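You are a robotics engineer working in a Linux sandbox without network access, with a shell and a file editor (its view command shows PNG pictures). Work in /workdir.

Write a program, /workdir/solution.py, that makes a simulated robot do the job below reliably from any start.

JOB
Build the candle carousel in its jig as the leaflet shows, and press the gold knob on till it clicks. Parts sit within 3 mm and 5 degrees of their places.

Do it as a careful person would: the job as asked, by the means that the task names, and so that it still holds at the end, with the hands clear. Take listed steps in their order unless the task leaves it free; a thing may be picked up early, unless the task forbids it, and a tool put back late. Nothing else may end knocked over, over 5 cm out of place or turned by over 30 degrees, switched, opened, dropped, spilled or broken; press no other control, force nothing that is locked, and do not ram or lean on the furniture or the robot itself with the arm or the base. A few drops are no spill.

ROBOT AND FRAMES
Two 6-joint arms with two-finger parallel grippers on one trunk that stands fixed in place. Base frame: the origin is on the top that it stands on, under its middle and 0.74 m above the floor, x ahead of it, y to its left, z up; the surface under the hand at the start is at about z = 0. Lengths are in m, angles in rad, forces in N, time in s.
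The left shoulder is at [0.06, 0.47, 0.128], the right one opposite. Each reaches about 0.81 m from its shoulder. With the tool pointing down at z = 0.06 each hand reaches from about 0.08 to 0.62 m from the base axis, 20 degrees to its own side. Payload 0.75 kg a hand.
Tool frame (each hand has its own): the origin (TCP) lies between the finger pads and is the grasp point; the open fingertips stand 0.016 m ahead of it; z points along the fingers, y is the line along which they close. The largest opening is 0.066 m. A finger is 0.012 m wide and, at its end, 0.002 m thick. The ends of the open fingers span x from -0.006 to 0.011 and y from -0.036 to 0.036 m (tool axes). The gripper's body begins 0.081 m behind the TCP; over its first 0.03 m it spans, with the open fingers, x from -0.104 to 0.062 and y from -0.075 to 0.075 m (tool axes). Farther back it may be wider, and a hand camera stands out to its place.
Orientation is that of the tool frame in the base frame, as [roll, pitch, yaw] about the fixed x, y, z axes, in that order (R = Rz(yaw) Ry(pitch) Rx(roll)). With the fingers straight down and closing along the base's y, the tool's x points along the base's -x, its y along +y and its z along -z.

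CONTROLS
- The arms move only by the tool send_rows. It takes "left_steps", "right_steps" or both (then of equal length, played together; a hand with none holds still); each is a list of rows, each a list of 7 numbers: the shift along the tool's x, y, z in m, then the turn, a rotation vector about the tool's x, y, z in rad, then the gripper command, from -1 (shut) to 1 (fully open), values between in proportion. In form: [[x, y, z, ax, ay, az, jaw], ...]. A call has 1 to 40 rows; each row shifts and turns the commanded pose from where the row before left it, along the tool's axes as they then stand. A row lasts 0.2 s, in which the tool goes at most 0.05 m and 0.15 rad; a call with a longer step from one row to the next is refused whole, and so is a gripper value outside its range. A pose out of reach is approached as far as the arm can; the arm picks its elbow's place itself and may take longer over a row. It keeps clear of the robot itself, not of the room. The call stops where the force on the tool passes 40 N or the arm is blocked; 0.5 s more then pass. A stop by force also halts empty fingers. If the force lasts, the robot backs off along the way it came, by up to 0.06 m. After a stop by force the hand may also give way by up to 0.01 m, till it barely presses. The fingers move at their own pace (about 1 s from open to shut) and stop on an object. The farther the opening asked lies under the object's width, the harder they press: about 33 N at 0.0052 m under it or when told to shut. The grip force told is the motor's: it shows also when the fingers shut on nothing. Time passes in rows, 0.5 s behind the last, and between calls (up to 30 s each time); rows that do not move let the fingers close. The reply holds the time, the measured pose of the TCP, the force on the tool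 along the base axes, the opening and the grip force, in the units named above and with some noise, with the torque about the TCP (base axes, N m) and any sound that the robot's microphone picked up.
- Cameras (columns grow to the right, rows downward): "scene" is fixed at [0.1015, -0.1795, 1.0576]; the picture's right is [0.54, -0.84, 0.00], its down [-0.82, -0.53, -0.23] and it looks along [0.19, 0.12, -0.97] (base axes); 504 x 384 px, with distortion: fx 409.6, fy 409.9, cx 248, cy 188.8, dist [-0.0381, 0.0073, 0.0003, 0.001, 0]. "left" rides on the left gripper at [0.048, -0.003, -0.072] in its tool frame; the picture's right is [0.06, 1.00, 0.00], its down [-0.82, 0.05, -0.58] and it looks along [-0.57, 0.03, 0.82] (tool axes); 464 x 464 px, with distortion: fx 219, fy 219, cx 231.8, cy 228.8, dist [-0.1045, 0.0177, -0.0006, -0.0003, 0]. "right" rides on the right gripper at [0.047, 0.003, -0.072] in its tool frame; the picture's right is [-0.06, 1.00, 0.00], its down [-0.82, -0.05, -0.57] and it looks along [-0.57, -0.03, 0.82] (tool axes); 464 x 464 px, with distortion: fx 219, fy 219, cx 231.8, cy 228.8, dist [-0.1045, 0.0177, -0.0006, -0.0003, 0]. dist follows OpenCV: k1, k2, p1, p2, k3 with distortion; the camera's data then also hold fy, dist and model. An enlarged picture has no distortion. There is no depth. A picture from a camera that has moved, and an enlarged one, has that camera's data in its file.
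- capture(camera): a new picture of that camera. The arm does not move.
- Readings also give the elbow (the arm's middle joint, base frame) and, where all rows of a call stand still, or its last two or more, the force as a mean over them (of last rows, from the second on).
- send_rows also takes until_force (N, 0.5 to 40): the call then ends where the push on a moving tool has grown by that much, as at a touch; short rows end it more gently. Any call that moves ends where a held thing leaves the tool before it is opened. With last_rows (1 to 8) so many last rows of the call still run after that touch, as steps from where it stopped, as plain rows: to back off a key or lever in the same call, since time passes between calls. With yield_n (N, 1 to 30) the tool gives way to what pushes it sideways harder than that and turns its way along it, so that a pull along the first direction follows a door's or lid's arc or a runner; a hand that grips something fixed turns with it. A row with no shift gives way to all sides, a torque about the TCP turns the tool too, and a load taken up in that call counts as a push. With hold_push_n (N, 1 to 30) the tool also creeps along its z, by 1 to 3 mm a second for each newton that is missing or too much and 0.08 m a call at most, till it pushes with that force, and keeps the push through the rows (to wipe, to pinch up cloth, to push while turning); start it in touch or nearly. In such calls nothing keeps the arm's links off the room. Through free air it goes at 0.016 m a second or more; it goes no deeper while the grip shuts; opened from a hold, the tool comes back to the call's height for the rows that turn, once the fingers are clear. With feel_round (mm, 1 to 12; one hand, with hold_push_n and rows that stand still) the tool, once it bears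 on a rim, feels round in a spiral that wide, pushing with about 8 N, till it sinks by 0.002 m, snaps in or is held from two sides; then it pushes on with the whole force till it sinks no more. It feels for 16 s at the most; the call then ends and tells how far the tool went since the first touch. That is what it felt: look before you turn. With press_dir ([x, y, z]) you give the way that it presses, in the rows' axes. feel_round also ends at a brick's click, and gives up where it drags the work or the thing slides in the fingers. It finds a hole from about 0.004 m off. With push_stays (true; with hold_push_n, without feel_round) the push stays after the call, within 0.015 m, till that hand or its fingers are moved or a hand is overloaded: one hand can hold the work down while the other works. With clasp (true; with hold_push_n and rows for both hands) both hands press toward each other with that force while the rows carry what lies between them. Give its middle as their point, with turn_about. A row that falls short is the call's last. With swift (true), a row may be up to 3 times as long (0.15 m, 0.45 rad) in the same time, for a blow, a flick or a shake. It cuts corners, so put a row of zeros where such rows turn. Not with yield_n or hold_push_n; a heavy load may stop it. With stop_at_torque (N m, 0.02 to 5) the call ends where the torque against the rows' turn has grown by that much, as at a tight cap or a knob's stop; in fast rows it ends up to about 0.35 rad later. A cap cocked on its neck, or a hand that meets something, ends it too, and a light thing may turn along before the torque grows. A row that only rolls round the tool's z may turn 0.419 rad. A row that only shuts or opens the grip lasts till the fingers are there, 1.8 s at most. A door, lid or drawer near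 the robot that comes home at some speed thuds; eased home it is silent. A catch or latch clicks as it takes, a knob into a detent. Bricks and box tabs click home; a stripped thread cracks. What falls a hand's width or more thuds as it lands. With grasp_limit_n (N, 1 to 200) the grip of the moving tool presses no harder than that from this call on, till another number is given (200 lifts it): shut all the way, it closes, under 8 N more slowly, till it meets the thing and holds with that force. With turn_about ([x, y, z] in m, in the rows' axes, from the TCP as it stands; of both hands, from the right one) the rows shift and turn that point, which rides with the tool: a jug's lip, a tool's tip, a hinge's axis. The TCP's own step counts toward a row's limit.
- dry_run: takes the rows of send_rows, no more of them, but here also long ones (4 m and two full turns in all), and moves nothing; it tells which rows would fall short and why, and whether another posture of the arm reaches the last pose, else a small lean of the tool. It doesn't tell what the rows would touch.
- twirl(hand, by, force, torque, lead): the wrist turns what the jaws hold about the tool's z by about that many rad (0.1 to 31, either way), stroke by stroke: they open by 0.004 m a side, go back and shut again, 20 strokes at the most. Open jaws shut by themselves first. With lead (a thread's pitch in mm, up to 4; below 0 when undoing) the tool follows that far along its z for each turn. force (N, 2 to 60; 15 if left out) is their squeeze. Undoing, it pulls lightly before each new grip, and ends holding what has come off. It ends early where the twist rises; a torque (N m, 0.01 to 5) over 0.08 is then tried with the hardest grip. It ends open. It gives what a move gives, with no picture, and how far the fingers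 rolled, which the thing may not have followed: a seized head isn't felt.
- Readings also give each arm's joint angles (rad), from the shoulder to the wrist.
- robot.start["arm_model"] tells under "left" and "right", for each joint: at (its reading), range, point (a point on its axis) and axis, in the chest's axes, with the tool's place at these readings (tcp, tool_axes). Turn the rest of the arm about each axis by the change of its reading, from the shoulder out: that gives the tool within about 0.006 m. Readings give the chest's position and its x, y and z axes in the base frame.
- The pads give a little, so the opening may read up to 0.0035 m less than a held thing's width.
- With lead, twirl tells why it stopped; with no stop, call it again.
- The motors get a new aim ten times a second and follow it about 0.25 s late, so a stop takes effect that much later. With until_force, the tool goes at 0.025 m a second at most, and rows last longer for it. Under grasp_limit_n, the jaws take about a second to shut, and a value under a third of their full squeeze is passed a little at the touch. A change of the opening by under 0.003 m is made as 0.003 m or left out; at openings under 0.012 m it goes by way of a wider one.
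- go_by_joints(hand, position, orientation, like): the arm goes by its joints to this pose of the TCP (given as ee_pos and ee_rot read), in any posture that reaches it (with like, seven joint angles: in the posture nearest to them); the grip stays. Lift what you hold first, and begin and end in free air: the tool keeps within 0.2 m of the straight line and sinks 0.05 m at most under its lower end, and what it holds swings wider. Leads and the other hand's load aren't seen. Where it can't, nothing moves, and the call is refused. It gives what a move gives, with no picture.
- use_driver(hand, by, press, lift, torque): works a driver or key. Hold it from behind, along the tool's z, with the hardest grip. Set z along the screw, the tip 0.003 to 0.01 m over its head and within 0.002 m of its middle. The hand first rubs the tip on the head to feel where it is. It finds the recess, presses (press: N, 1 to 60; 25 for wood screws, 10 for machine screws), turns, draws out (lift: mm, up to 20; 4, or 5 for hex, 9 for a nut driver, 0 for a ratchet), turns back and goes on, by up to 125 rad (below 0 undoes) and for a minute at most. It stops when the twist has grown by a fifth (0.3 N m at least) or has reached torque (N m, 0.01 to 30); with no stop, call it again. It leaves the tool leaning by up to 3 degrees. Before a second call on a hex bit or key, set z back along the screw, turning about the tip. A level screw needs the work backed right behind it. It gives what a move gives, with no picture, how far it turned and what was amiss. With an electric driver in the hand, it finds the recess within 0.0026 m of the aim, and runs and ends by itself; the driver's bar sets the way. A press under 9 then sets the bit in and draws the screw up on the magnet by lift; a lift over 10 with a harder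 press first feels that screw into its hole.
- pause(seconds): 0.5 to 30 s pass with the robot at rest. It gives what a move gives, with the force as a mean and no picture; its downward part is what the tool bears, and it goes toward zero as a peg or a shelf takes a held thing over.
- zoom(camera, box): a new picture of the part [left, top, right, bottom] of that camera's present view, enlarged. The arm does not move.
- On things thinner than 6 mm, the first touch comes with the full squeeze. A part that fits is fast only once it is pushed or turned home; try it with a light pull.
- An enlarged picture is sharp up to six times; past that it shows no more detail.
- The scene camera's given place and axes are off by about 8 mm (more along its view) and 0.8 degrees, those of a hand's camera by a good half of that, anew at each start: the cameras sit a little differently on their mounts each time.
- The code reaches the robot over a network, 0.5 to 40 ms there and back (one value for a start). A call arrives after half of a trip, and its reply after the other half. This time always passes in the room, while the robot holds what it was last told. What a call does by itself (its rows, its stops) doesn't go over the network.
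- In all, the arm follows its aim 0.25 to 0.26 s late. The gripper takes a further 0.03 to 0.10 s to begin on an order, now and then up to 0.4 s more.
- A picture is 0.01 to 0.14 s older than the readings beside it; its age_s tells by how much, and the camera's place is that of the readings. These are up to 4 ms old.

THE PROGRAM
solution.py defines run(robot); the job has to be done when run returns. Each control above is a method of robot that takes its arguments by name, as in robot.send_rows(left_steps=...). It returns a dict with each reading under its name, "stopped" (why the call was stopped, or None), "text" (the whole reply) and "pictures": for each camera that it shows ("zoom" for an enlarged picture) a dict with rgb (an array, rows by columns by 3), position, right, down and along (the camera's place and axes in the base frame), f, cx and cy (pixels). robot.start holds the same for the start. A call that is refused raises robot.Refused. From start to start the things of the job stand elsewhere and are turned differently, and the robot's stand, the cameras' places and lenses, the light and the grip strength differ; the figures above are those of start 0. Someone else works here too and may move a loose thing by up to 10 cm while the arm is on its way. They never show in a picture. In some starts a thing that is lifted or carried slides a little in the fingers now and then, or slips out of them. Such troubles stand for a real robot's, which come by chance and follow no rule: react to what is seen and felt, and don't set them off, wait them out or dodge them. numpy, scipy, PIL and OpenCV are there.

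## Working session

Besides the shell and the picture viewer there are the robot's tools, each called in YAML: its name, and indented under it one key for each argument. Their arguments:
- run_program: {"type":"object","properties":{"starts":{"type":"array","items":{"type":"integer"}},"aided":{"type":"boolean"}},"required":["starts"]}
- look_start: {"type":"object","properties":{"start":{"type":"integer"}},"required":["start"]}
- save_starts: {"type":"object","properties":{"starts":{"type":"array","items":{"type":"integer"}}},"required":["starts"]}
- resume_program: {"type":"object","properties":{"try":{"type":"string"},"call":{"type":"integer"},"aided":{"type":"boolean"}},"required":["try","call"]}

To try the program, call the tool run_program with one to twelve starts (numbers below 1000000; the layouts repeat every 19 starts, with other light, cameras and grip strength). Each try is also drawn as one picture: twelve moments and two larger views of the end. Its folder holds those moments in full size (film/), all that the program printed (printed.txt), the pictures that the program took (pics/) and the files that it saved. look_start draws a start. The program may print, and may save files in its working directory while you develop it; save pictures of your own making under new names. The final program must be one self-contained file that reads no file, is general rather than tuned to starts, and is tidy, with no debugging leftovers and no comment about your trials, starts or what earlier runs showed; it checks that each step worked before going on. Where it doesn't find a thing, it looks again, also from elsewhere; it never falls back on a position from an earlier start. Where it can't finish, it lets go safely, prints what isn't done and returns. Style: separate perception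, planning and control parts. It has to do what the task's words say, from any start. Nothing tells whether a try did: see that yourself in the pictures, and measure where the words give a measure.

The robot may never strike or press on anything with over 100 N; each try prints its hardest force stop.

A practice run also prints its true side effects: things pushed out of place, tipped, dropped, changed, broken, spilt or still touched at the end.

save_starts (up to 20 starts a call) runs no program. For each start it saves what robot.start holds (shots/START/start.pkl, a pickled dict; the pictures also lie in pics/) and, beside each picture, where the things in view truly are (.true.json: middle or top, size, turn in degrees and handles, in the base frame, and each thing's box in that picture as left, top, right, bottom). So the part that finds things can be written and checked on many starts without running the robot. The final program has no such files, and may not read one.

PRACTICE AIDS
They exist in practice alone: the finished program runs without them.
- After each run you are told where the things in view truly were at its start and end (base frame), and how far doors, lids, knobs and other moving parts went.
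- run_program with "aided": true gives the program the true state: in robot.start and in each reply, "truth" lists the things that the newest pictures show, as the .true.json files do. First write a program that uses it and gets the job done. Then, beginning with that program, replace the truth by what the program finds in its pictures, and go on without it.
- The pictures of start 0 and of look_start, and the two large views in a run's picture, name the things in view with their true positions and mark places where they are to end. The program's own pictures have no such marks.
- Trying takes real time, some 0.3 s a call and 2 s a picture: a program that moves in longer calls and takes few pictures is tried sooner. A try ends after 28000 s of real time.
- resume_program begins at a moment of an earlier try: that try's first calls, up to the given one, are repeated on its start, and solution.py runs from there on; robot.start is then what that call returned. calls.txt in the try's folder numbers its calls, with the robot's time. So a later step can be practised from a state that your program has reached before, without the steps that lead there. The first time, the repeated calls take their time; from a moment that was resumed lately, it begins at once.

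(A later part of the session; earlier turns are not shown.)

```bash
cd /workdir && cat src/d_vision.py src/d_wsearch.py
```

```text
# ======================================================================================
# Perception: fitting shapes to pictures
# ======================================================================================

TABLE = ((0.02, 0.72), (-0.58, 0.58))    # the part of the table that the arms work over
SEEN, SURE, WELL_SEEN = 0.35, 0.45, 0.62    # levels of a fitted part's support
SHADE = 0.35    # weight of brightness against colour
LOOKS = np.array(list(PAINTS.values())) * (SHADE, 1, 1)


class Body:
    """Solids with a pose. A fit leaves how many of its edge points should show, its support
    (the share of them that the pictures bear out) and its spread (the covariance of its pose)."""

    def __init__(self, solids, pose):
        self.solids, self.pose = solids, pose
        self.showing, self.support, self.spread = 0.0, 0.0, None


class Part(Body):
    def __init__(self, kind, pose, seat=None):
        super().__init__(kind.solids, pose)
        self.kind, self.seat = kind, seat

    def point(self, height):
        return apply(self.pose, height * UP)

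    @property
    def middle(self):
        return apply(self.pose, self.kind.centre)

    @property
    def heights(self):
        """Of its lowest and its highest point."""
        return np.sort(apply(self.pose, self.kind.load.balls[:, :3])[:, 2])[[0, -1]]

    @property
    def upright(self):
        return lean_of(self.pose) < 4 * DEG

    def overlaps(self, other):
        own, others = (apply(part.pose, [at for _, at in part.kind.marks]) for part in (self, other))
        return norm(own[:, None] - others).min() < 11 * MM or norm(self.middle - other.middle) < 0.6 * min(
            part.kind.radius for part in (self, other))

    def aligned(self, other):
        """Its pose; a round part's is turned about its axis to be most like the other pose."""
        if self.kind is BAR:
            return self.pose
        return frame(swing(other[:3, 2], self.pose[:3, 2]) @ other[:3, :3], self.pose[:3, 3])


def doubt(shift, turning):
    """Six standard deviations of a pose, from mm and degrees."""
    return np.r_[np.broadcast_to(shift, 3) * MM, np.broadcast_to(turning, 3) * DEG]


def firmness(doubts, axes=np.eye(3)):
    """The inverse covariance of a pose whose doubts hold along the given axes."""
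    axes = np.kron(np.eye(2), axes)
    return doubts if doubts.ndim == 2 else axes @ np.diag(doubts ** -2.0) @ axes.T


def resting_doubt(part):
    """How a loose part's pose may be off. Racks and the bar's rest lift and tip their parts,
    and what has fallen may lean on anything."""
    if part.kind is BAR or not part.upright or part.pose[2, 3] > part.kind.levels.max() + 3 * MM:
        return doubt((12, 12, 4), (5, 5, 8))
    if part.kind in (CANDLE, PILLAR):
        return doubt((12, 12, 2), 1.5)
    return doubt((12, 12, 1), (0.4, 0.4, 8))


class View:
    """One picture. Its lens is a body, which several views from one place can share; the
    riders are bodies that hide things in this view alone."""

    def __init__(self, picture, lens, riders=()):
        self.lens, self.riders = lens, list(riders)
        self.rgb = np.asarray(picture["rgb"], np.float32)
        self.size = np.array(self.rgb.shape[1::-1])
        self.focal = np.array([picture["f"], picture.get("fy", picture["f"])], float)
        self.centre = np.array([picture["cx"], picture["cy"]], float)
        self.dist = np.asarray(picture.get("dist", np.zeros(5)), float)

    def project(self, points):
        """Pixels and depths of points of the room."""
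        local = apply(inverse(self.lens.pose), points)
        depth = local[..., 2]
        xy = np.clip(local[..., :2] / np.maximum(depth, 1e-4)[..., None], -2, 2)
        return self.distort(xy) * self.focal + self.centre, depth

    def distort(self, xy):
        k1, k2, p1, p2, _ = self.dist
        x, y = xy[..., 0], xy[..., 1]
        r2 = x * x + y * y
        gain = 1 + k1 * r2 + k2 * r2 * r2
        return np.stack([x * gain + 2 * p1 * x * y + p2 * (r2 + 2 * x * x),
                         y * gain + 2 * p2 * x * y + p1 * (r2 + 2 * y * y)], -1)

    def rays(self, pixels):
        seen = (np.asarray(pixels, float) - self.centre) / self.focal
        xy = seen.copy()
        for _ in range(8 if self.dist.any() else 0):
            xy += seen - self.distort(xy)
        return unit(np.concatenate([xy, np.ones_like(xy[..., :1])], -1)) @ self.lens.pose[:3, :3].T

    @property
    def eye(self):
        return self.lens.pose[:3, 3]

    def on_level(self, pixels, height):
        """Where the pixels' rays meet a level plane."""
        rays = self.rays(pixels)
        return self.eye + rays * ((height - self.eye[2]) / np.minimum(rays[..., 2:], -1e-3))

    def inside(self, pixels, margin=0):
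        return ((pixels >= margin) & (pixels <= self.size - 1 - margin)).all(-1)

    @functools.lru_cache(24)
    def looks(self, blur):
        """The picture in the terms of LOOKS, in which exposure and colour cast only add a constant."""
        log = np.log(cv2.GaussianBlur(self.rgb, (0, 0), blur) + 8)
        r, g, b = log[..., 0], log[..., 1], log[..., 2]
        return np.dstack([SHADE * (r + g) / 2, r - g, (r + g) / 2 - b]).astype(np.float32)

    @functools.lru_cache(10)
    def slopes(self, blur):
        """How the looks change from pixel to pixel, rightward and downward; with a border of zeros."""
        slopes = [cv2.Sobel(self.looks(blur), cv2.CV_32F, dx, 1 - dx, scale=1 / 8) for dx in (1, 0)]
        return np.pad(np.dstack(slopes), ((1, 1), (1, 1), (0, 0)))


def sample(image, pixels):
    pixels = pixels.astype(np.float32)
    return cv2.remap(image, pixels[..., 0], pixels[..., 1], cv2.INTER_LINEAR, borderMode=cv2.BORDER_REPLICATE)


def cast(bodies, eye, rays):
    """Depth, paint, shade and body index of what each ray meets first; the table if nothing.
    The light comes from above, so a face is the darker the less it looks up."""
    depth = np.where(rays[:, 2] < 0, (eye[2] + 2 * MM) / np.maximum(-rays[:, 2], 1e-6), np.inf)
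    paint, shade, owner = np.zeros(len(rays), int), np.zeros(len(rays)), np.full(len(rays), -1)
    for index, body in enumerate(bodies):
        local_eye, local_rays = apply(inverse(body.pose), eye), rays @ body.pose[:3, :3]
        for solid in body.solids:
            d, p, normal = solid.cast(local_eye, local_rays)
            nearer = d < depth
            depth[nearer], paint[nearer], owner[nearer] = d[nearer], p[nearer], index
            shade[nearer] = 0.5 * (normal[nearer] @ body.pose[2, :3] - 1)
    return depth, paint, shade, owner


class Trace:
    """The visible edges of one body in one view, and the change of colour expected across them."""

    def __init__(self, view, body, scene, pitch=5.0):
        self.view, self.body = view, body
        eye = apply(inverse(body.pose), view.eye)
        spacing = pitch * max(norm(eye), 0.08) / view.focal[0]
        pieces = [solid.edges(eye, spacing) for solid in body.solids if solid.traced]
        self.points, self.tangents = (np.vstack(part) for part in zip(*pieces))
        self.update()
        self.keep(view.inside(self.pixels, 3) & (self.depth > 0.02))
        scene = [other for other in scene if other is not body] + [body] + view.riders
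        offset = apply(body.pose, self.points) - view.eye
        self.keep(cast(scene, view.eye, unit(offset))[0] > norm(offset) - 0.3 * MM)
        count = len(self.points)
        sides = np.vstack([self.pixels + side * self.normals for side in (-2.0, -0.5, 0.5, 2.0)])
        paint, shade, owner = (part.reshape(4, count) for part in cast(scene, view.eye, view.rays(sides))[1:])
        looks = LOOKS[paint] + shade[..., None] * (SHADE, 0, 0)
        change = looks[3] - looks[0]
        self.plain = norm(change) < 0.1
        self.faint = self.plain | (norm(change[:, 1:]) < 0.17) & (norm(change) < 0.3)
        self.change = unit(np.where(self.faint[:, None], change * (1, 0, 0), change))
        clean = (norm(looks[0] - looks[1]) < 0.12) & (norm(looks[2] - looks[3]) < 0.12)
        self.keep(clean & (owner == scene.index(body)).any(0) & (looks[[0, 3], :, 0].max(0) > -1.5 * SHADE))

    def keep(self, chosen):
        for name, value in vars(self).items():
            if isinstance(value, np.ndarray):
                setattr(self, name, value[chosen])

    def update(self):
        points = apply(self.body.pose, self.points)
        self.pixels, self.depth = self.view.project(points)
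        along = self.view.project(points + 1e-4 * self.tangents @ self.body.pose[:3, :3].T)[0] - self.pixels
        self.normals = unit(along)[:, ::-1] * (1, -1)

    def worth(self):
        return np.where(self.plain, 0.2, np.where(self.faint, 0.6, 1.0))

    def response(self, slope):
        """How strongly slopes of the looks (edge, place, 3) agree with the expected change."""
        return np.where(self.plain[:, None], np.abs(slope[..., 0]), np.einsum("nsc,nc->ns", slope, self.change))

    def search(self, reach):
        """Finds each edge in the picture within reach pixels along its normal."""
        self.update()
        coarse = 2 if reach > 9 else 1
        steps = np.arange(-reach - coarse, reach + 1.01 * coarse, 0.5 * coarse)
        line = self.pixels[:, None] + steps[:, None] * self.normals[:, None]
        along = 1.2 * coarse * (self.normals[:, ::-1] * (1, -1))[:, None]
        looks = sum(sample(self.view.looks(0.8 * coarse), line + side * along) for side in (-1, 0, 1)) / 3
        strength = self.response(looks[:, 3:-1] - looks[:, 1:-3])
        steps = steps[2:-2]
        peak = (strength >= np.roll(strength, 1, 1)) & (strength >= np.roll(strength, -1, 1))
        peak[:, [0, -1]] = False
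        liking = np.where(peak, np.maximum(strength, 0) * np.exp(-(steps / reach) ** 2), 0)
        best = liking.argmax(1)
        rows = np.arange(len(best))
        strength = strength[rows, best] * (liking[rows, best] > 0)
        self.found = self.pixels + steps[best, None] * self.normals
        self.found += self.centre_on_edge()[:, None] * self.normals
        self.weight = np.clip(strength / np.where(self.faint, 0.02, 0.05) - 0.3, 0, 1) * self.view.inside(self.found, 2)
        self.weight *= self.worth() / np.where(self.faint, coarse ** 2, 1)

    def centre_on_edge(self):
        """The offset from the found places to where the colour is halfway across the edge."""
        steps = np.arange(-2.5, 2.51, 0.5)
        line = self.found[:, None] + steps[:, None] * self.normals[:, None]
        along = 1.2 * (self.normals[:, ::-1] * (1, -1))[:, None]
        colour = sum(sample(self.view.rgb, line + side * along) for side in (-1, 0, 1))
        across = unit(colour[:, -3] - colour[:, 2])
        rise = np.maximum(np.einsum("nsc,nc->ns", np.diff(colour, axis=1), across), 0) ** 2
        middles = steps[1:] - 0.25
        rise *= np.exp(-(middles / 2.2) ** 4)
        return rise @ middles / (rise.sum(1) + 1e-6)

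    def misses(self):
        """Distance in pixels from each edge to where it was found, and its slope per metre."""
        points = apply(self.body.pose, self.points)
        pixels = self.view.project(points)[0]
        slopes = [((self.view.project(points + 1e-5 * axis)[0] - pixels) * self.normals).sum(1) for axis in np.eye(3)]
        return ((self.found - pixels) * self.normals).sum(1), np.stack(slopes, 1) / 1e-5, points

    def met(self):
        """Which edges were found where they are expected."""
        return np.abs(self.misses()[0]) < np.clip(0.35 * MM / self.depth * self.view.focal[0], 1.3, 1.8)

    def agreement(self, shifts, blur):
        """For each shift in pixels, the share of the edges that the picture bears out."""
        index = np.clip(np.rint(self.pixels[:, None] + shifts).astype(int) + 1, 0, self.view.size + 1)
        slopes = self.view.slopes(blur)[index[..., 1], index[..., 0]] * np.float32(blur + 0.6)
        nx, ny = self.normals.T[:, :, None, None].astype(np.float32)
        across = self.response(slopes[..., :3] * nx + slopes[..., 3:] * ny)
        along = np.abs(self.response(slopes[..., 3:] * nx - slopes[..., :3] * ny))
        floor = np.where(self.faint, 0.008, 0.03)[:, None]
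        merit = np.clip((across - along) / (np.abs(across) + along + floor), -0.3, 1)
        return self.worth() @ merit / max(self.worth().sum(), 1)


def slide(view, body, scene, reach):
    """The shift in pixels, up to reach, at which the body's edges fit best, and how well."""
    trace = Trace(view, body, scene, pitch=7.0)
    if len(trace.points) < 8:
        return np.zeros(2), 0.0
    trace.keep(np.linspace(0, len(trace.points) - 1, min(len(trace.points), 160)).astype(int))
    best, step = np.zeros(2), max(1.0, reach / 14)
    while True:
        span = np.arange(-np.ceil(reach / step), np.ceil(reach / step) + 0.1) * step
        shifts = best + np.stack(np.meshgrid(span, span), -1).reshape(-1, 2)
        score = trace.agreement(shifts, max(1.0, round(step * 0.7)))
        best = shifts[score.argmax()]
        if step <= 1:
            return best, score.max()
        reach, step = 1.5 * step, max(1.0, step / 3)


def likelihoods(views, part, poses, scene, blur, most=240):
    """For poses near the part's own: the share of its edges that the views would bear out."""
    total, worth = np.zeros(len(poses)), 3.0
    for view in views:
        trace = Trace(view, part, scene)
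        if len(trace.points):
            trace.keep(np.linspace(0, len(trace.points) - 1, min(len(trace.points), most)).astype(int))
            points = np.einsum("mij,nj->nmi", poses[:, :3, :3], trace.points) + poses[:, :3, 3]
            total += trace.agreement(view.project(points)[0] - trace.pixels[:, None], blur) * trace.worth().sum()
            worth += trace.worth().sum()
    return total / worth


def fit(views, scene, doubts, reaches, anchors=(), expected=None):
    """Moves the bodies and lenses that have doubts, from where they are expected, till their
    edges and those of the anchors lie on the edges in the pictures."""
    slot = {body: slice(6 * i, 6 * i + 6) for i, body in enumerate(doubts)}
    expected = {body: (expected or {}).get(body, body.pose) for body in doubts}
    shown = [body for body in [*doubts, *anchors] if body.solids]
    for reach in reaches:
        traces = [Trace(view, body, scene) for view in views for body in shown]
        traces = [trace for trace in traces if len(trace.points)]
        for trace in traces:
            trace.search(reach)
        for scale in (reach / 1.5, reach / 2.5, max(reach / 4, 0.6)):
            stiffness = block_diag(*map(firmness, doubts.values()))
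            pull = stiffness @ np.concatenate([twist_between(body.pose, expected[body]) for body in doubts])
            for trace in traces:
                miss, slope, points = trace.misses()
                weight = trace.weight / (1 + (miss / scale) ** 2) ** 2 / np.clip(scale, 0.7, 3) ** 2
                rows = np.zeros((len(miss), len(pull)))
                for body, sign in ((trace.body, 1), (trace.view.lens, -1)):
                    if body in doubts:
                        rows[:, slot[body]] = sign * np.c_[slope, np.cross(points - body.pose[:3, 3], slope)]
                stiffness += rows.T @ (rows * weight[:, None])
                pull += rows.T @ (miss * weight)
            spread = np.linalg.inv(stiffness)
            for body in doubts:
                body.pose = nudged(body.pose, (spread @ pull)[slot[body]])
                body.spread = spread[slot[body], slot[body]]
    for body in [*doubts, *anchors]:
        own = [trace for trace in traces if body in (trace.body, trace.view.lens)]
        body.showing = sum(trace.worth().sum() for trace in own)
        body.support = sum(trace.weight @ trace.met() for trace in own) / (body.showing + 3)
    return traces


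def best_fit(part, starts, doubts, fitting):
    """Runs a fit of the bodies that have doubts once for each of the part's starting poses,
    and keeps the result in which the part has the most support."""
    before, results = {body: body.pose for body in doubts}, []
    for start in starts:
        for body, pose in before.items():
            body.pose = pose
        part.pose = start
        fitting()
        results.append({body: vars(body).copy() for body in doubts})
    for body, state in max(results, key=lambda result: result[part]["support"]).items():
        vars(body).update(state)


def peaks(kind, poses, scores, apart):
    """The numbers of the poses that score best, best first, no two closer than given."""
    outline = np.array([(0, 0, 0), (0, 0, kind.height), *kind.feet[::2] * 0.5])
    points = np.einsum("mij,nj->mni", poses[:, :3, :3], outline) + poses[:, None, :3, 3]
    left = np.argsort(-scores)
    while len(left):
        yield left[0]
        left = left[norm(points[left] - points[left[0]]).max(1) > apart]


def table_grid(pitch, height=0.0):
    x, y = np.meshgrid(np.arange(*TABLE[0], pitch), np.arange(*TABLE[1], pitch))
    return np.dstack([x, y, np.full(x.shape, height)])


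def on_table(view, height, pitch):
    """A grid of places over the table, what the view shows there, and where it shows anything."""
    places = table_grid(pitch, height)
    pixels, depth = view.project(places)
    return places, sample(view.looks(0.8), pixels), view.inside(pixels) & (depth > 0.05)


def green_patch(view):
    """The middle of the largest green patch that is broad enough for the base; or None."""
    places, looks, seen = on_table(view, BASE_TOP * MM, 3 * MM)
    green = (seen & (looks[..., 1] < -0.1) & (looks[..., 0] > SHADE * 3.3)).astype(np.uint8)
    for operation, size in ((cv2.MORPH_CLOSE, 9), (cv2.MORPH_OPEN, 19)):
        green = cv2.morphologyEx(green, operation, cv2.getStructuringElement(cv2.MORPH_ELLIPSE, (size, size)))
    count, labels, stats, _ = cv2.connectedComponentsWithStats(green)
    if count < 2:
        return None
    return places[labels == 1 + stats[1:, cv2.CC_STAT_AREA].argmax()].mean(0) * (1, 1, 0)


def best_place(view, kind, poses, scene, reach):
    """Of the given poses, each slid over the table by up to reach metres, the one whose edges
    fit the view best; with its score."""
    found = []
    for pose in poses:
        middle = apply(pose, kind.centre)
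        pixel, depth = view.project(middle)
        shift, score = slide(view, Part(kind, pose), scene, reach / max(depth, 0.05) * view.focal[0])
        found.append((shifted(pose, view.on_level(pixel + shift, middle[2]) - middle), score))
    return max(found, key=lambda pair: pair[1])


def fit_base(view, middle):
    """The base that stands near the middle, up to quarter turns. The view's lens, which may be far off, is fitted to it."""
    base = Part(BASE, best_place(view, BASE, [standing(*middle, yaw) for yaw in np.arange(0, 90, 9) * DEG], [], 0.04)[0])
    fit([view], [base], {view.lens: doubt(20, 4)}, (14, 10, 6, 4, 3, 2), [base])
    return base
# ======================================================================================
# Perception: searching the whole table
# ======================================================================================

SIGHT = 0.65    # how far a hand's camera is trusted to see
PITCH = 4 * MM
TOLD_APART = [PAINT[name] for name in ("wood", "green", "gold", "red", "white", "black")]


def grown(mask, reach):
    return cv2.dilate(mask.astype(np.uint8), np.ones((2 * reach + 1,) * 2, np.uint8)) > 0


def painted(view, bodies):
    """For each pixel, the paint of the bodies there; -1 where there is none of them."""
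    pixels = np.stack(np.meshgrid(*(np.arange(0.5, side, 2) for side in view.size)), -1)
    paint, _, owner = cast(bodies, view.eye, view.rays(pixels.reshape(-1, 2)))[1:]
    return np.where(owner < 0, -1, paint).reshape(pixels.shape[:2]).repeat(2, 0).repeat(2, 1)


class Colours:
    """Sorts the pixels of a view into bare table and the paints of the kit."""

    def __init__(self, view):
        looks, seen = on_table(view, 0.0, 2 * PITCH)[1:]
        looks = looks[seen & (looks[..., 0] > SHADE * 3.8) & (looks[..., 2] > 0.15)]
        looks = view.looks(0.8) + (LOOKS[0] - np.median(looks, 0) if len(looks) else 0)
        off = looks[..., None, :] - LOOKS[TOLD_APART]
        off[..., 0] -= np.clip(off[..., 0], -0.8 * SHADE, 0.2 * SHADE)
        self.view, self.free = view, ~grown(painted(view, view.riders) >= 0, 5)
        self.bare = ((norm((looks - LOOKS[0])[..., 1:]) < 0.13) & (looks[..., 0] > -0.5 * SHADE)
                     & ~grown(norm(view.slopes(1.5)[1:-1, 1:-1]) > 0.012, 2))
        self.paint = np.array(TOLD_APART)[norm(off).argmin(-1)]
        self.paint[self.bare | (self.paint == PAINT["wood"]) & (looks[..., 0] > -0.15 * SHADE)] = -1

    def explain(self, bodies):
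        """Strikes out the pixels that known bodies account for."""
        expected = painted(self.view, bodies)
        expected[expected == PAINT["walnut"]] = PAINT["wood"]
        for paint in TOLD_APART:
            self.paint[grown(expected == paint, 2) & (self.paint == paint)] = -1

    def through(self, image, places):
        """What an image of this view holds where the places are seen, and whether they are."""
        pixels, depth = self.view.project(places)
        seen = self.view.inside(pixels) & (depth > 0.05) & (norm(places - self.view.eye) < SIGHT)
        seen &= sample(self.free.astype(np.float32), pixels) > 0.5
        return sample(image.astype(np.float32), pixels) * seen, seen


def attitudes_of(kind, leans, levels):
    """A kind's poses at the origin with the given leans and lowest points, turned in steps that move its marks little."""
    for lean in leans:
        period = 2 * np.pi if lean else kind.period
        spread = np.ptp(apply(kind.tipped(lean), [at for _, at in kind.marks])[:, :2], axis=0).max() / 2
        for yaw in np.linspace(-period / 2, period / 2, int(period * spread / (1.5 * PITCH)) + 1, endpoint=False):
            yield from (standing(0, 0, level, yaw) @ kind.tipped(lean) for level in levels)


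def sightings(colours, kind, attitudes, fixed):
    """Poses over the table, with their scores, in which the views show the kind's marks in their
    paints. A view that shows bare table through a mark speaks against the pose."""
    @functools.cache
    def votes(paint, level):
        places = table_grid(PITCH, level * PITCH)
        tally, seen = np.sum([each.through(1.0 * (each.paint == paint) - each.bare, places) for each in colours], 0)
        return tally / (seen + 1.5) - (depth_outside(fixed.planes, places) < 2 * PITCH)

    found, grid = [], table_grid(PITCH)
    for attitude in attitudes:
        points = np.rint(apply(attitude, [at for _, at in kind.marks]) / PITCH).astype(int)
        score = np.mean([cv2.warpAffine(votes(paint, z), np.float32([[1, 0, -x], [0, 1, -y]]), grid.shape[1::-1])
                         for (paint, _), (x, y, z) in zip(kind.marks, points)], 0)
        peak = (score > 0.15) & (score >= cv2.dilate(score, np.ones((5, 5))))
        found.append((frames(attitude[:3, :3], attitude[:3, 3] + grid[peak]), score[peak]))
    return [np.concatenate(column) for column in zip(*found)]


def examine(views, kind, pose, scene, reach):
    """A part of that kind, fitted to the nearest views from a pose that may be off by the reach."""
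    part = Part(kind, pose)
    sights = {view: view.project(part.middle) for view in views}
    views = [view for view, (pixel, depth) in sorted(sights.items(), key=lambda item: item[1][1])
             if 0.05 < depth < SIGHT and view.inside(pixel, -0.5 * kind.size / depth * view.focal[0])][:8]
    for yaws in ([0], np.arange(-60, 60, 10) * DEG) if kind is TURNTABLE else ([0],):
        span = np.arange(-(reach // (2 * MM)), reach // (2 * MM) + 1) * 2 * MM
        poses = np.array([[standing(x, y) @ part.pose @ standing(0, 0, 0, yaw) for x in span for y in span] for yaw in yaws])
        scores = [likelihoods(views, Part(kind, each[len(each) // 2]), each, scene, 1.5, most=100) for each in poses]
        part.pose, reach = poses.reshape(-1, 4, 4)[np.argmax(scores)], 3 * MM
    lenses = {view.lens: view.lens.pose for view in views}
    fit(views, scene, {part: resting_doubt(part), **dict.fromkeys(lenses, doubt(0.8, 0.12))}, (8, 6, 4, 3))
    for lens, given in lenses.items():
        lens.pose = given
    return part
```

```bash
cd /workdir && cat src/e_arm.py src/f_plan.py
```

```text
# ======================================================================================
# Planning: the arms
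# ======================================================================================

SHOULDERS = {"left": np.array([0.06, 0.47, 0.128]), "right": np.array([0.06, -0.47, 0.128])}
UPPER_ARM, ELBOW_KINK = np.hypot(0.3, 0.05955), np.arctan2(0.3, 0.05955)
FOREARM, WRIST_TO_TCP = 0.3, 0.1997
TOOL_AXES = np.array([[0.0, 0, 1], [0, 1, 0], [-1, 0, 0]])
# Well inside the joints' ranges, and away from the stretched elbow and the straight wrist.
LOWEST = np.array([-2.0, -1.45, 0.38, -2.4, 0.3, -2.75])
HIGHEST = np.array([2.0, 1.1, 2.75, 2.4, 2.02, 2.75])


def slack(joints):
    """How far the nearest joint is from the end of its working range; negative beyond it."""
    return np.minimum(joints - LOWEST, HIGHEST - joints).min(-1)


def tool_at(place, heading, tilt):
    """Tool poses whose fingers lean from straight down by the tilt, toward the heading."""
    return frames(about(2, heading) @ about(1, np.pi / 2 - np.asarray(tilt)) @ TOOL_AXES, place)


def weight_torques(joints):
    """Roughly what the arm's own weight asks of each joint, in N m."""
    _, shoulder, elbow, roll, pitch, _ = np.moveaxis(np.asarray(joints), -1, 0)
    slope = np.pi / 2 - shoulder - elbow
    level, steep = np.cos(slope), np.sin(slope)
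    at_elbow = 2.9 * level + 0.53 * (level * np.cos(pitch) + steep * np.cos(roll) * np.sin(pitch))
    return np.stack([0 * slope, at_elbow + 5.5 * np.cos(ELBOW_KINK - shoulder), at_elbow,
                     -0.53 * level * np.sin(roll) * np.sin(pitch),
                     0.53 * (level * np.cos(roll) * np.cos(pitch) + steep * np.sin(pitch)), 0 * slope], -1)


class Arm:
    """How one arm stands, given the readings of its joints. The errors are the joints' offsets
    and the shift and turn of the arm on its stand and of the camera on its mount."""

    DOUBT = np.r_[np.array([1.5, 1, 1, 3, 2.5, 3]) * DEG, doubt((4, 4, 1.5), (0.5, 0.5, 0.1)), doubt((4, 4, 8), 0.5)]

    def __init__(self, side, given_mount=None):
        self.side, self.given_mount = side, frame() if given_mount is None else given_mount
        self.assume(np.zeros(18))

    def assume(self, errors):
        self.errors, self.offsets = errors, errors[:6]
        self.root = nudged(frame(pos=SHOULDERS[self.side]), errors[6:12])
        self.mount = self.given_mount @ nudged(frame(), errors[12:])

    def links(self, joints):
        """The frames of forearm and tool, for one set of joint angles or many."""
        q = np.moveaxis(joints + self.offsets, -1, 0)
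        waist = about(2, q[0])
        elbow = UPPER_ARM * (waist @ about(1, q[1] - ELBOW_KINK))[..., 0]
        fore = waist @ about(1, q[1] + q[2] - np.pi / 2)
        tool = fore @ about(0, q[3]) @ about(1, q[4]) @ about(0, q[5]) @ TOOL_AXES
        tcp = elbow + FOREARM * fore[..., 0] + WRIST_TO_TCP * tool[..., 2]
        return self.root @ frames(fore, elbow), self.root @ frames(tool, tcp)

    def kink(self, joints):
        """The corner of the upper arm, which sticks out behind the elbow."""
        q = np.moveaxis(joints + self.offsets, -1, 0)
        return apply(self.root, UPPER_ARM * np.sin(ELBOW_KINK) * (about(2, q[0]) @ about(1, q[1]))[..., 2])

    def tool(self, joints):
        return self.links(joints)[1]

    def lens(self, joints):
        return self.tool(joints) @ self.mount

    def joints(self, tool):
        """Joint angles for tool poses; the elbow is left stretched where one is out of reach."""
        tool = inverse(self.root) @ tool
        wrist = tool[..., :3, 3] - WRIST_TO_TCP * tool[..., :3, 2]
        out, up, span = norm(wrist[..., :2]), wrist[..., 2], norm(wrist)
        waist = np.arctan2(wrist[..., 1], wrist[..., 0])
        rise = np.arctan2(up, out) + np.arccos(np.clip((UPPER_ARM ** 2 + span ** 2 - FOREARM ** 2)
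                                                       / (2 * UPPER_ARM * span), -1, 1))
        slope = np.arctan2(up - UPPER_ARM * np.sin(rise), out - UPPER_ARM * np.cos(rise))
        rest = about(1, slope) @ about(2, -waist) @ tool[..., :3, :3] @ TOOL_AXES.T
        return np.stack([waist, ELBOW_KINK - rise, np.pi / 2 - slope - ELBOW_KINK + rise,
                         np.arctan2(rest[..., 1, 0], -rest[..., 2, 0]), np.arccos(np.clip(rest[..., 0, 0], -1, 1)),
                         np.arctan2(rest[..., 0, 1], rest[..., 0, 2])], -1) - self.offsets

    def slopes(self, joints, point):
        """How a point that rides with the tool moves for a radian of each joint (3 by 6)."""
        local = np.r_[apply(inverse(self.tool(joints)), point), 1]
        return ((self.tool(joints + 1e-5 * np.eye(6)) @ local)[:, :3] - point).T / 1e-5

    def straight(self, start, goal, step):
        """Joint angles along the straight line between two tool poses."""
        twist = twist_between(start, goal)
        count = int(max(norm(twist[:3]), 0.2 * norm(twist[3:])) / step) + 1
        return self.joints(np.array([nudged(start, twist * k / count) for k in range(1, count + 1)]))

    def parked(self):
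        outward = -np.sign(SHOULDERS[self.side][1]) * 8 * DEG
        return self.joints(tool_at(SHOULDERS[self.side] + about(2, outward) @ (0.27, 0, 0.17), outward, 15 * DEG))


class Calibration:
    """Finds the arms' errors and the place of the base from what the hand cameras saw."""

    def __init__(self, arms):
        self.arms = arms
        self.place = np.zeros(3)
        self.base_sights = {side: [] for side in arms}
        self.finger_sights = {side: [] for side in arms}

    @property
    def base(self):
        return standing(self.place[0], self.place[1], 0.0, self.place[2])

    @staticmethod
    def sight(lens, other, least):
        """A fitted lens as seen from another frame, with a matrix that weighs departures from it."""
        axes = np.kron(np.eye(2), other[:3, :3])
        spread = axes.T @ lens.spread @ axes + np.diag(least ** 2)
        return inverse(other) @ lens.pose, np.linalg.inv(np.linalg.cholesky(spread))

    def saw_base(self, side, read, lens, base):
        self.base_sights[side].append((read, *self.sight(lens, base, doubt(0.3, 0.07))))

    def saw_fingers(self, side, lens, tool):
        self.finger_sights[side].append(self.sight(lens, tool, doubt(0.2, 0.08)))

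    def misfit(self, values):
        self.place = values[:3]
        rows = []
        for (side, arm), errors in zip(self.arms.items(), values[3:].reshape(len(self.arms), -1)):
            arm.assume(errors)
            rows.append(errors / arm.DOUBT)
            if self.base_sights[side]:
                read, seen, weights = map(np.array, zip(*self.base_sights[side]))
                twists = twist_between(seen, inverse(self.base) @ arm.lens(read))
                rows.append(np.einsum("nij,nj->ni", weights, twists).ravel())
            rows += [weights @ twist_between(seen, arm.mount) for seen, weights in self.finger_sights[side]]
        return np.concatenate(rows)

    def solve(self):
        values = np.concatenate([self.place] + [arm.errors for arm in self.arms.values()])
        for _ in range(4):
            misfit = self.misfit(values)
            slopes = np.array([self.misfit(values + step) - misfit for step in 1e-6 * np.eye(len(values))]).T / 1e-6
            trust = 1 / np.sqrt(1 + np.abs(misfit) / 3)
            step = np.linalg.lstsq(slopes * trust[:, None], -misfit * trust, rcond=None)[0]
            values = values + step
            if np.abs(step).max() < 5e-4:
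                break
        return self.misfit(values)
# ======================================================================================
# Planning: clearances, paths and viewpoints
# ======================================================================================

LEVERS = np.array([0.55, 0.55, 0.45, 0.2, 0.25, 0.12])    # metres that the hand goes for a radian
TRAVEL_GAP = 0.02                                         # kept from known things on the way
FAR = 0.06                                                # larger gaps aren't told apart
DICE = np.random.default_rng(0)


def depth_outside(planes, points):
    """For points (..., 3), about how far they are from the nearest of the blocks."""
    flat = np.pad(points.reshape(-1, 3), ((0, 0), (0, 1)), constant_values=1).astype(np.float32)
    heights = planes.transpose(1, 0, 2).reshape(-1, 4).astype(np.float32) @ flat.T
    return heights.reshape(6, len(planes), -1).max(0).min(0).reshape(points.shape[:-1])


def gaps(bulk, poses, fixed):
    """For each pose of a bulk made of blocks: its gap to the fixed bulk, and to the table."""
    points = bulk.balls[:, :3] @ np.swapaxes(poses[:, :3, :3], 1, 2) + poses[:, None, :3, 3]
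    low, high = points.min((0, 1)) - FAR, points.max((0, 1)) + FAR
    gap = np.full(len(poses), FAR)
    balls = fixed.balls[((fixed.balls[:, :3] > low) & (fixed.balls[:, :3] < high)).all(1)]
    if len(balls):
        local = (balls[:, :3] - poses[:, None, :3, 3]) @ poses[:, :3, :3]
        gap = np.minimum(gap, (depth_outside(bulk.planes, local) - balls[:, 3]).min(1))
    nearest = np.where(fixed.planes[..., :3] > 0, low, high)
    planes = fixed.planes[((fixed.planes[..., :3] * nearest).sum(-1) + fixed.planes[..., 3] < 0).all(1)]
    if len(planes):
        gap = np.minimum(gap, depth_outside(planes, points).min(1))
    return np.c_[gap, points[..., 2].min(1)]


def clear_stretch(start, end, clear):
    """Postures in small steps from the start toward the end, as far as they are clear; and
    whether that is all the way."""
    steps = np.linspace(start, end, int(norm((end - start) * LEVERS) / 0.007) + 2)[1:]
    for first in range(0, len(steps), 16):
        good = clear(steps[first:first + 16])
        if not good.all():
            return steps[:first + good.argmin()], False
    return steps, True


def join(ends, targets, clear):
    """Grows a tree from each end, in turn toward a target and toward the other tree, till they
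    meet. Gives the postures from the first end to the second, or None."""
    ways = [[[end]] for end in ends]

    def grow(tree, target):
        way = tree[norm((np.array([way[-1] for way in tree]) - target) * LEVERS).argmin()]
        steps, whole = clear_stretch(way[-1], target, clear)
        for step in [*steps[1:-1:3], *steps[-1:]] if whole else steps[1:-1:3]:
            way = way + [step]
            tree.append(way)
        return way, whole

    for count, target in enumerate(targets):
        own = grow(ways[count % 2], target)[0]
        other, met = grow(ways[1 - count % 2], own[-1])
        if met:
            return (own + other[-2::-1])[::-1 if count % 2 else 1]
    return None


def corners_of(way, clear):
    """Cuts a way short wherever that is clear."""
    corners, here = [way[0]], 0
    while here < len(way) - 1:
        ahead = np.unique(np.linspace(here + 1, len(way) - 1, 14).astype(int))[::-1]
        here = next((k for k in ahead[:-1] if clear_stretch(way[here], way[k], clear)[1]), here + 1)
        corners.append(way[here])
    return corners


class Room:
    """Tells how clear one arm, with its hand and what that holds, is of everything else. Paths
    keep above the floor, a height that no loose thing reaches."""

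    def __init__(self, arm, hand, things, floor):
        self.arm, self.hand, self.things, self.floor = arm, hand, things, floor
        self.with_turret = Bulk.of([(things, frame()), (TURRET, arm.root)])

    def gaps(self, joints):
        out = []
        for start in range(0, len(joints), 24):
            fore, tool = self.arm.links(joints[start:start + 24])
            out.append(np.minimum(gaps(self.hand, tool, self.with_turret), gaps(FOREARM_BULK, fore, self.things)))
        out = np.vstack(out + [np.zeros((0, 2))])
        out[:, 0] = np.minimum(out[:, 0], (SIDE_BOUND - 42) * MM - np.abs(self.arm.kink(joints)[:, 1]))
        return out

    def route(self, start, goal):
        """Corners of a clear path in joint space, or None. The margins grow from what the two
        ends have to the full travelling margins; more slowly, if there is no other way."""
        ends = np.array([start, goal])
        end_gaps = self.gaps(ends) - 2 * MM
        for share, count in ((1, 150), (0.6, 250), (0.3, 500)):
            least = np.minimum(end_gaps, np.maximum(share * end_gaps, 3 * MM))

            def clear(joints):
                away = norm((joints[:, None] - ends) * LEVERS)[..., None]
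                needed = np.minimum((least + away * share * (0.1, 0.35)).min(1), (TRAVEL_GAP, self.floor))
                return (self.gaps(joints) >= needed).all(1)

            way = join(ends, [goal, *self.detours(start, goal, count)], clear)
            if way is not None:
                return np.array(corners_of(way, clear))
        return None

    def detours(self, start, goal, count):
        """Random postures above, behind and beside the direct way and its two ends."""
        share = np.clip(DICE.uniform(-0.5, 1.5, (count, 1)), 0, 1)
        tools = self.arm.tool(start + share * (goal - start))
        inward = unit((self.arm.root[:3, 3] - tools[:, :3, 3]) * (1, 1, 0))
        shift = DICE.uniform(0, 0.25, share.shape) * UP + DICE.uniform(-0.03, 0.2, share.shape) * inward
        size = DICE.uniform(0.2, 1, share.shape)
        tools[:, :3, 3] += shift * size
        joints = self.arm.joints(tools) + DICE.normal(0, 1, (count, 6)) * size * (0.2, 0.05, 0.05, 0.1, 0.15, 0.2)
        return np.clip(joints, LOWEST, HIGHEST)


def viewpoints(arm, target, distances, slopes, count=1500):
    """Random reachable postures whose camera sees the target, or one of many, clear of the fingers,
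    from within the given ranges of distance and of the angle at which it looks down."""
    bearing, slope = DICE.uniform(-np.pi, np.pi, count), DICE.uniform(*slopes, count) * DEG
    sight = np.c_[np.cos(slope) * np.cos(bearing), np.cos(slope) * np.sin(bearing), -np.sin(slope)]
    eyes = DICE.choice(np.atleast_2d(target), count) - sight * DICE.uniform(*distances, (count, 1))
    tools = tool_at(eyes, bearing + DICE.uniform(-20, 20, count) * DEG, DICE.uniform(62, 85, count) * DEG - slope)
    tools[:, :3, 3] -= tools[:, :3, :3] @ arm.mount[:3, 3]
    joints = arm.joints(tools)
    return joints[(slack(joints) > 0.05) & (np.maximum(tools[:, 0, 3], eyes[:, 0]) < 0.58)]
```

```bash
cd /workdir && cat src/f_seats.py
```

```text
# ======================================================================================
# Planning: grips and seats
# ======================================================================================

HEADINGS = np.arange(0, 360, 7.5) * DEG
APPROACH = 45 * MM       # the hand comes and goes by this much along its fingers
ENTRY_SLACK = 9 * MM     # room beside each finger on the way in
EXIT_SLACK = 4 * MM      # and on the way out
LEAST_GAP = 4 * MM

Move = collections.namedtuple("Move", "hand part tool merit seat")


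class Seat:
    """Where a part belongs: on its carrier, or midway between two. On its way down it passes
    gates, each given as its height over the seat and the play there (mm); the first is the mouth."""

    def __init__(self, carriers, place, gates):
        self.carriers, self.place, self.gates = carriers, np.array(place) * MM, np.array(gates) * MM
        self.mouth = self.gates[0, 0]

    @property
    def pose(self):
        points = [apply(carrier.pose, self.place) for carrier in self.carriers]
        if len(points) == 1:
            return frame(self.carriers[0].pose[:3, :3], points[0])
        span = points[1] - points[0]
        return standing(*np.mean(points, 0), np.arctan2(span[1], span[0]))

    @property
    def up(self):
        return self.pose[:3, 2]

    def pose_for(self, kind, pose, height=0.0):
        """The nearest to a part's pose that is in line with the seat at this height over it."""
        seat = self.pose
        if kind is BAR:
            rot = seat[:3, :3] @ about(2, np.pi * (seat[:3, 0] @ pose[:3, 0] < 0))
        else:
            rot = swing(pose[:3, 2], seat[:3, 2]) @ pose[:3, :3]
        return frame(rot, seat[:3, 3] + height * self.up)

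    def offset(self, part):
        """How far the part's foot is beside where it belongs, and how high above it."""
        wanted = self.pose_for(part.kind, part.pose)
        local = apply(inverse(wanted) @ part.pose, part.kind.feet) - part.kind.feet
        return norm(local[:, :2]).max(), local[:, 2].max()

    def holds(self, part, lax=1):
        beside, above = self.offset(part)
        lean = lean_of(inverse(self.pose) @ part.pose)
        return beside < 2.5 * MM * lax and abs(above) < 2 * MM * lax and lean < 3.5 * DEG * lax

    def engages(self, part):
        """Whether the part is in or on the seat, if not yet home."""
        beside, above = self.offset(part)
        return beside < 4 * MM and -6 * MM < above < self.mouth and lean_of(part.pose) < 20 * DEG


class Spot(Seat):
    """A free place on the table, where a part can be set down for a new grip."""

    up = UP

    def __init__(self, pose):
        super().__init__([Body([], pose)], (0, 0, 0), [(6, 4)])


def leaflet_steps(bench):
    """Each step as a kind of part and its seats, made once the steps before it are done."""
    base = bench.base
    yield TURNTABLE, [Seat([base], (0, 0, WASHER_TOP), [(PIN_TOP - WASHER_TOP, 1.0)])]
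    turntable, = bench.seated(TURNTABLE)
    yield SNOWMAN, [Seat([turntable], (*at, DISC_TOP), [(RING_RIM - DISC_TOP, 0.5)]) for at in RING_PLACES]
    yield CANDLE, [Seat([base], (*at, CUP_FLOOR), [(CUP_RIM - CUP_FLOOR, 0.4)]) for at in CUP_PLACES]
    yield PILLAR, [Seat([base], (*at, BASE_TOP - PILLAR_FOOT), [(PILLAR_FOOT, 0.5)]) for at in PILLAR_PLACES]
    above_pillars = WASHER_TOP - (BASE_TOP - PILLAR_FOOT + PILLAR_HEAD)
    yield BAR, [Seat(bench.seated(PILLAR), (0, 0, PILLAR_HEAD),
                     [(above_pillars + SPINDLE_TOP, 1.5), (above_pillars + SHAFT_TOP, 0.7), (PILLAR_TOP - PILLAR_HEAD, 0.8)])]
    yield FAN, [Seat([turntable], (0, 0, SHAFT_TOP), [(SPINDLE_TOP - SHAFT_TOP, 0.8)])]
    yield KNOB, [Seat([turntable], (0, 0, SHAFT_TOP + HUB_TOP), [(SPINDLE_TOP - SHAFT_TOP - HUB_TOP, 0.8)])]


def next_step(bench):
    """The first kind of part that has empty seats, and those seats; or None."""
    for kind, seats in leaflet_steps(bench):
        taken = [part.seat.pose[:3, 3] for part in bench.seated(kind)]
        empty = [seat for seat in seats if all(norm(seat.pose[:3, 3] - place) > 0.01 for place in taken)]
        if empty:
            return kind, empty
    return None


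def backed(tools, distance):
    return tools @ frames(np.eye(3), -np.multiply.outer(distance, UP))


def raised(tools, height):
    return frames(np.eye(3), np.multiply.outer(height, UP)) @ tools


@functools.cache
def grips_on(kind):
    """Tool poses in the frame of a part that they grip, each with how much it is liked. A part
    that has fallen over is gripped more squarely, and so that the fingertips clear the table."""
    shifts = (0, -25 * MM, 25 * MM) if kind is BAR else (0,)
    grips = [(tool_at((shift, 0, height), 0.0, tilt), -0.3 * rank - 0.6 * level - 20 * abs(shift))
             for rank, tilt in enumerate(kind.tilts) for level, height in enumerate(kind.heights) for shift in shifts]
    for tilt in np.array([55, 62, 70, 80, 95, 110]) * DEG if kind.lying else ():
        short = max(11.5 * MM - apply(kind.tipped(kind.lying), kind.heights[0] * UP)[2], 0)
        grips.append((backed(tool_at(kind.heights[0] * UP, 0.0, tilt), short), -1 - tilt))
    return [(tool @ frame(pos=-PAD), liking) for tool, liking in grips]


def turns_of(kind):
    """The turns about its axis under which a part is gripped and seated alike."""
    return frames(about(2, np.array([0, np.pi]) if kind is BAR else HEADINGS), 0)


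def lift_of(kind):
    """How high a part is lifted straight up: clear of a rack, a seat or low neighbours."""
    return 30 * MM if kind in (PILLAR, TURNTABLE) else 45 * MM


def ease(joints):
    """How well an arm makes fine moves in these postures: best with the elbow bent, the
    forearm sloping down and the wrist not rolled."""
    droop = joints[:, 1] + joints[:, 2] - np.pi / 2
    return (np.minimum(joints[:, 2] - 1, 0) / 0.3 + np.clip(droop - 0.25, -0.3, 0) / 0.25
            - np.abs(joints[:, 3:]) @ (0.4, 0, 0.1))


def hover_of(kind):
    """How high over its seat's mouth a part waits; a long one may hang lower than it was gripped."""
    return np.clip(kind.height - min(kind.heights) + 3 * MM, 22 * MM, 45 * MM)


class Planner:
    """Chooses which hand takes which part to which seat, and with what grip."""

    def __init__(self, bench, least_gap=LEAST_GAP, least_slack=0.03, whim=0.0):
        """The whim is how much chance has a say, so that a plan that failed isn't made again."""
        self.bench, self.least_gap, self.least_slack, self.whim = bench, least_gap, least_slack, whim

    def room(self, hand, kind, beside, without=()):
        bulk = hand_bulk(round(min(kind.width + 2 * beside, FULL_OPENING) / MM))
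        return self.bench.room(hand, bulk, without, other_arm=False)

    def easiest(self, room, stages):
        """The merit and the first stage of the alternative that does best at its worst stage
        (tool poses by stage and alternative). Room to spare and an easy posture count."""
        joints = room.arm.joints(np.array(stages))
        spare = slack(joints).min(0)
        gap = np.where(spare > self.least_slack, FAR, -1.0)
        for stage in joints:
            able = gap > self.least_gap
            beside, below = room.gaps(stage[able]).T
            gap[able] = np.minimum(gap[able], np.where(below > MM, beside, 0))
        merit = (np.minimum(gap, 0.016) / 0.008 + np.minimum(spare, 0.25) / 0.2 + ease(joints[0])
                 + DICE.normal(0, self.whim, len(gap)))
        merit[gap <= self.least_gap] = -np.inf
        return merit.max(), stages[0][merit.argmax()]

    def picking(self, room, part, grip):
        tools = part.pose @ turns_of(part.kind) @ grip
        return self.easiest(room, [tools, backed(tools, APPROACH), raised(tools, 70 * MM), raised(tools, 35 * MM),
                                   backed(tools, APPROACH / 2), raised(backed(tools, APPROACH), 25 * MM)])

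    def placing(self, room, kind, seat, grip):
        tools = seat.pose @ turns_of(kind) @ grip
        return self.easiest(room, [tools, raised(tools, seat.mouth / 2), raised(tools, seat.mouth + hover_of(kind)),
                                   backed(tools, APPROACH / 2), backed(tools, APPROACH)])

    def ways_to_pick(self, parts, keys):
        """For each key (hand, number of the grip) that works: its merit, part and tool pose."""
        kind, ways = parts[0].kind, {}
        for hand, part in itertools.product(self.bench.hands, parts):
            room = self.room(hand, kind, ENTRY_SLACK, [part])
            for number, (grip, liking) in enumerate(grips_on(kind)):
                if (hand, number) in keys:
                    merit, tool = self.picking(room, part, grip)
                    if merit + liking > ways.get((hand, number), [-np.inf])[0]:
                        ways[hand, number] = merit + liking, part, tool
        return ways

    def ways_to_place(self, kind, seats, keys, without=()):
        """For each key that works: its merit and seat."""
        ways = {}
        for hand in self.bench.hands:
            room = self.room(hand, kind, EXIT_SLACK, without)
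            for seat, (number, (grip, _)) in itertools.product(seats, enumerate(grips_on(kind))):
                if (hand, number) in keys:
                    merit = self.placing(room, kind, seat, grip)[0]
                    if merit > ways.get((hand, number), [-np.inf])[0]:
                        ways[hand, number] = merit, seat
        return ways

    def keys(self, kind):
        return list(itertools.product(self.bench.hands, range(len(grips_on(kind)))))

    def move(self, kind, seats):
        """The next move: straight to the hardest of the seats, while there is most room; or
        else to a spot from where a seat can be reached. What has fallen on the base goes first."""
        parts = self.bench.loose(kind)
        if not parts:
            raise Trouble(f"a {kind.name} is nowhere to be seen")
        strays = [part for part in parts if norm((part.middle - self.bench.base.point(0))[:2]) < 0.105][:1]
        seats = [seat for seat in seats if strays and seat.engages(strays[0])] or seats
        picks = self.ways_to_pick(strays or parts, self.keys(kind))
        moves = [self.best(picks, self.ways_to_place(kind, [seat], picks, strays)) for seat in seats]
        move = (min(filter(None, moves), key=lambda move: move.merit, default=None)
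                or self.relay(kind, picks, self.ways_to_place(kind, seats, self.keys(kind), strays), self))
        if not move:
            raise Trouble(f"no hand can take a {kind.name} to its place")
        return move

    @staticmethod
    def best(picks, placings):
        both = [key for key in picks if key in placings]
        if not both:
            return None
        key = max(both, key=lambda key: picks[key][0] + placings[key][0])
        return Move(key[0], *picks[key][1:], *placings[key])

    def relay(self, kind, picks, placings, later):
        """A move to the spot that best suits both the first grip and the second, which the
        later planner judges; or None. The part is stood up if that can be done."""
        for lean in sorted({0, kind.lying}) if picks and placings else ():
            found = []
            for spot in later.bench.free_spots(kind, lean)[:100]:
                down = self.ways_to_place(kind, [spot], picks)
                onward = down and later.ways_to_pick([Part(kind, spot.pose)], placings)
                if onward:
                    found.append((min(max(way[0] for way in ways.values()) for ways in (onward, down)), down))
                if len(found) >= 6:
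                    break
            if found:
                return self.best(picks, max(found, key=lambda pair: pair[0])[1])
        return None

    def move_aside(self, kind):
        """If the carousel, as it grows, would hem this kind's part in: a move to a better spot."""
        future, parts, keys = copy.copy(self.bench), self.bench.loose(kind), self.keys(kind)
        if not parts or next_step(future)[0] is kind:
            return None
        while (step := next_step(future))[0] is not kind:
            future.things = ([thing for thing in future.things if thing.seat or thing.kind is not step[0]]
                             + [Part(step[0], seat.pose, seat) for seat in step[1]])
        later = Planner(future, 15 * MM)
        if later.ways_to_pick(parts, keys):
            return None
        return self.relay(kind, self.ways_to_pick(parts, keys), Planner(future).ways_to_place(kind, step[1], keys), later)
```

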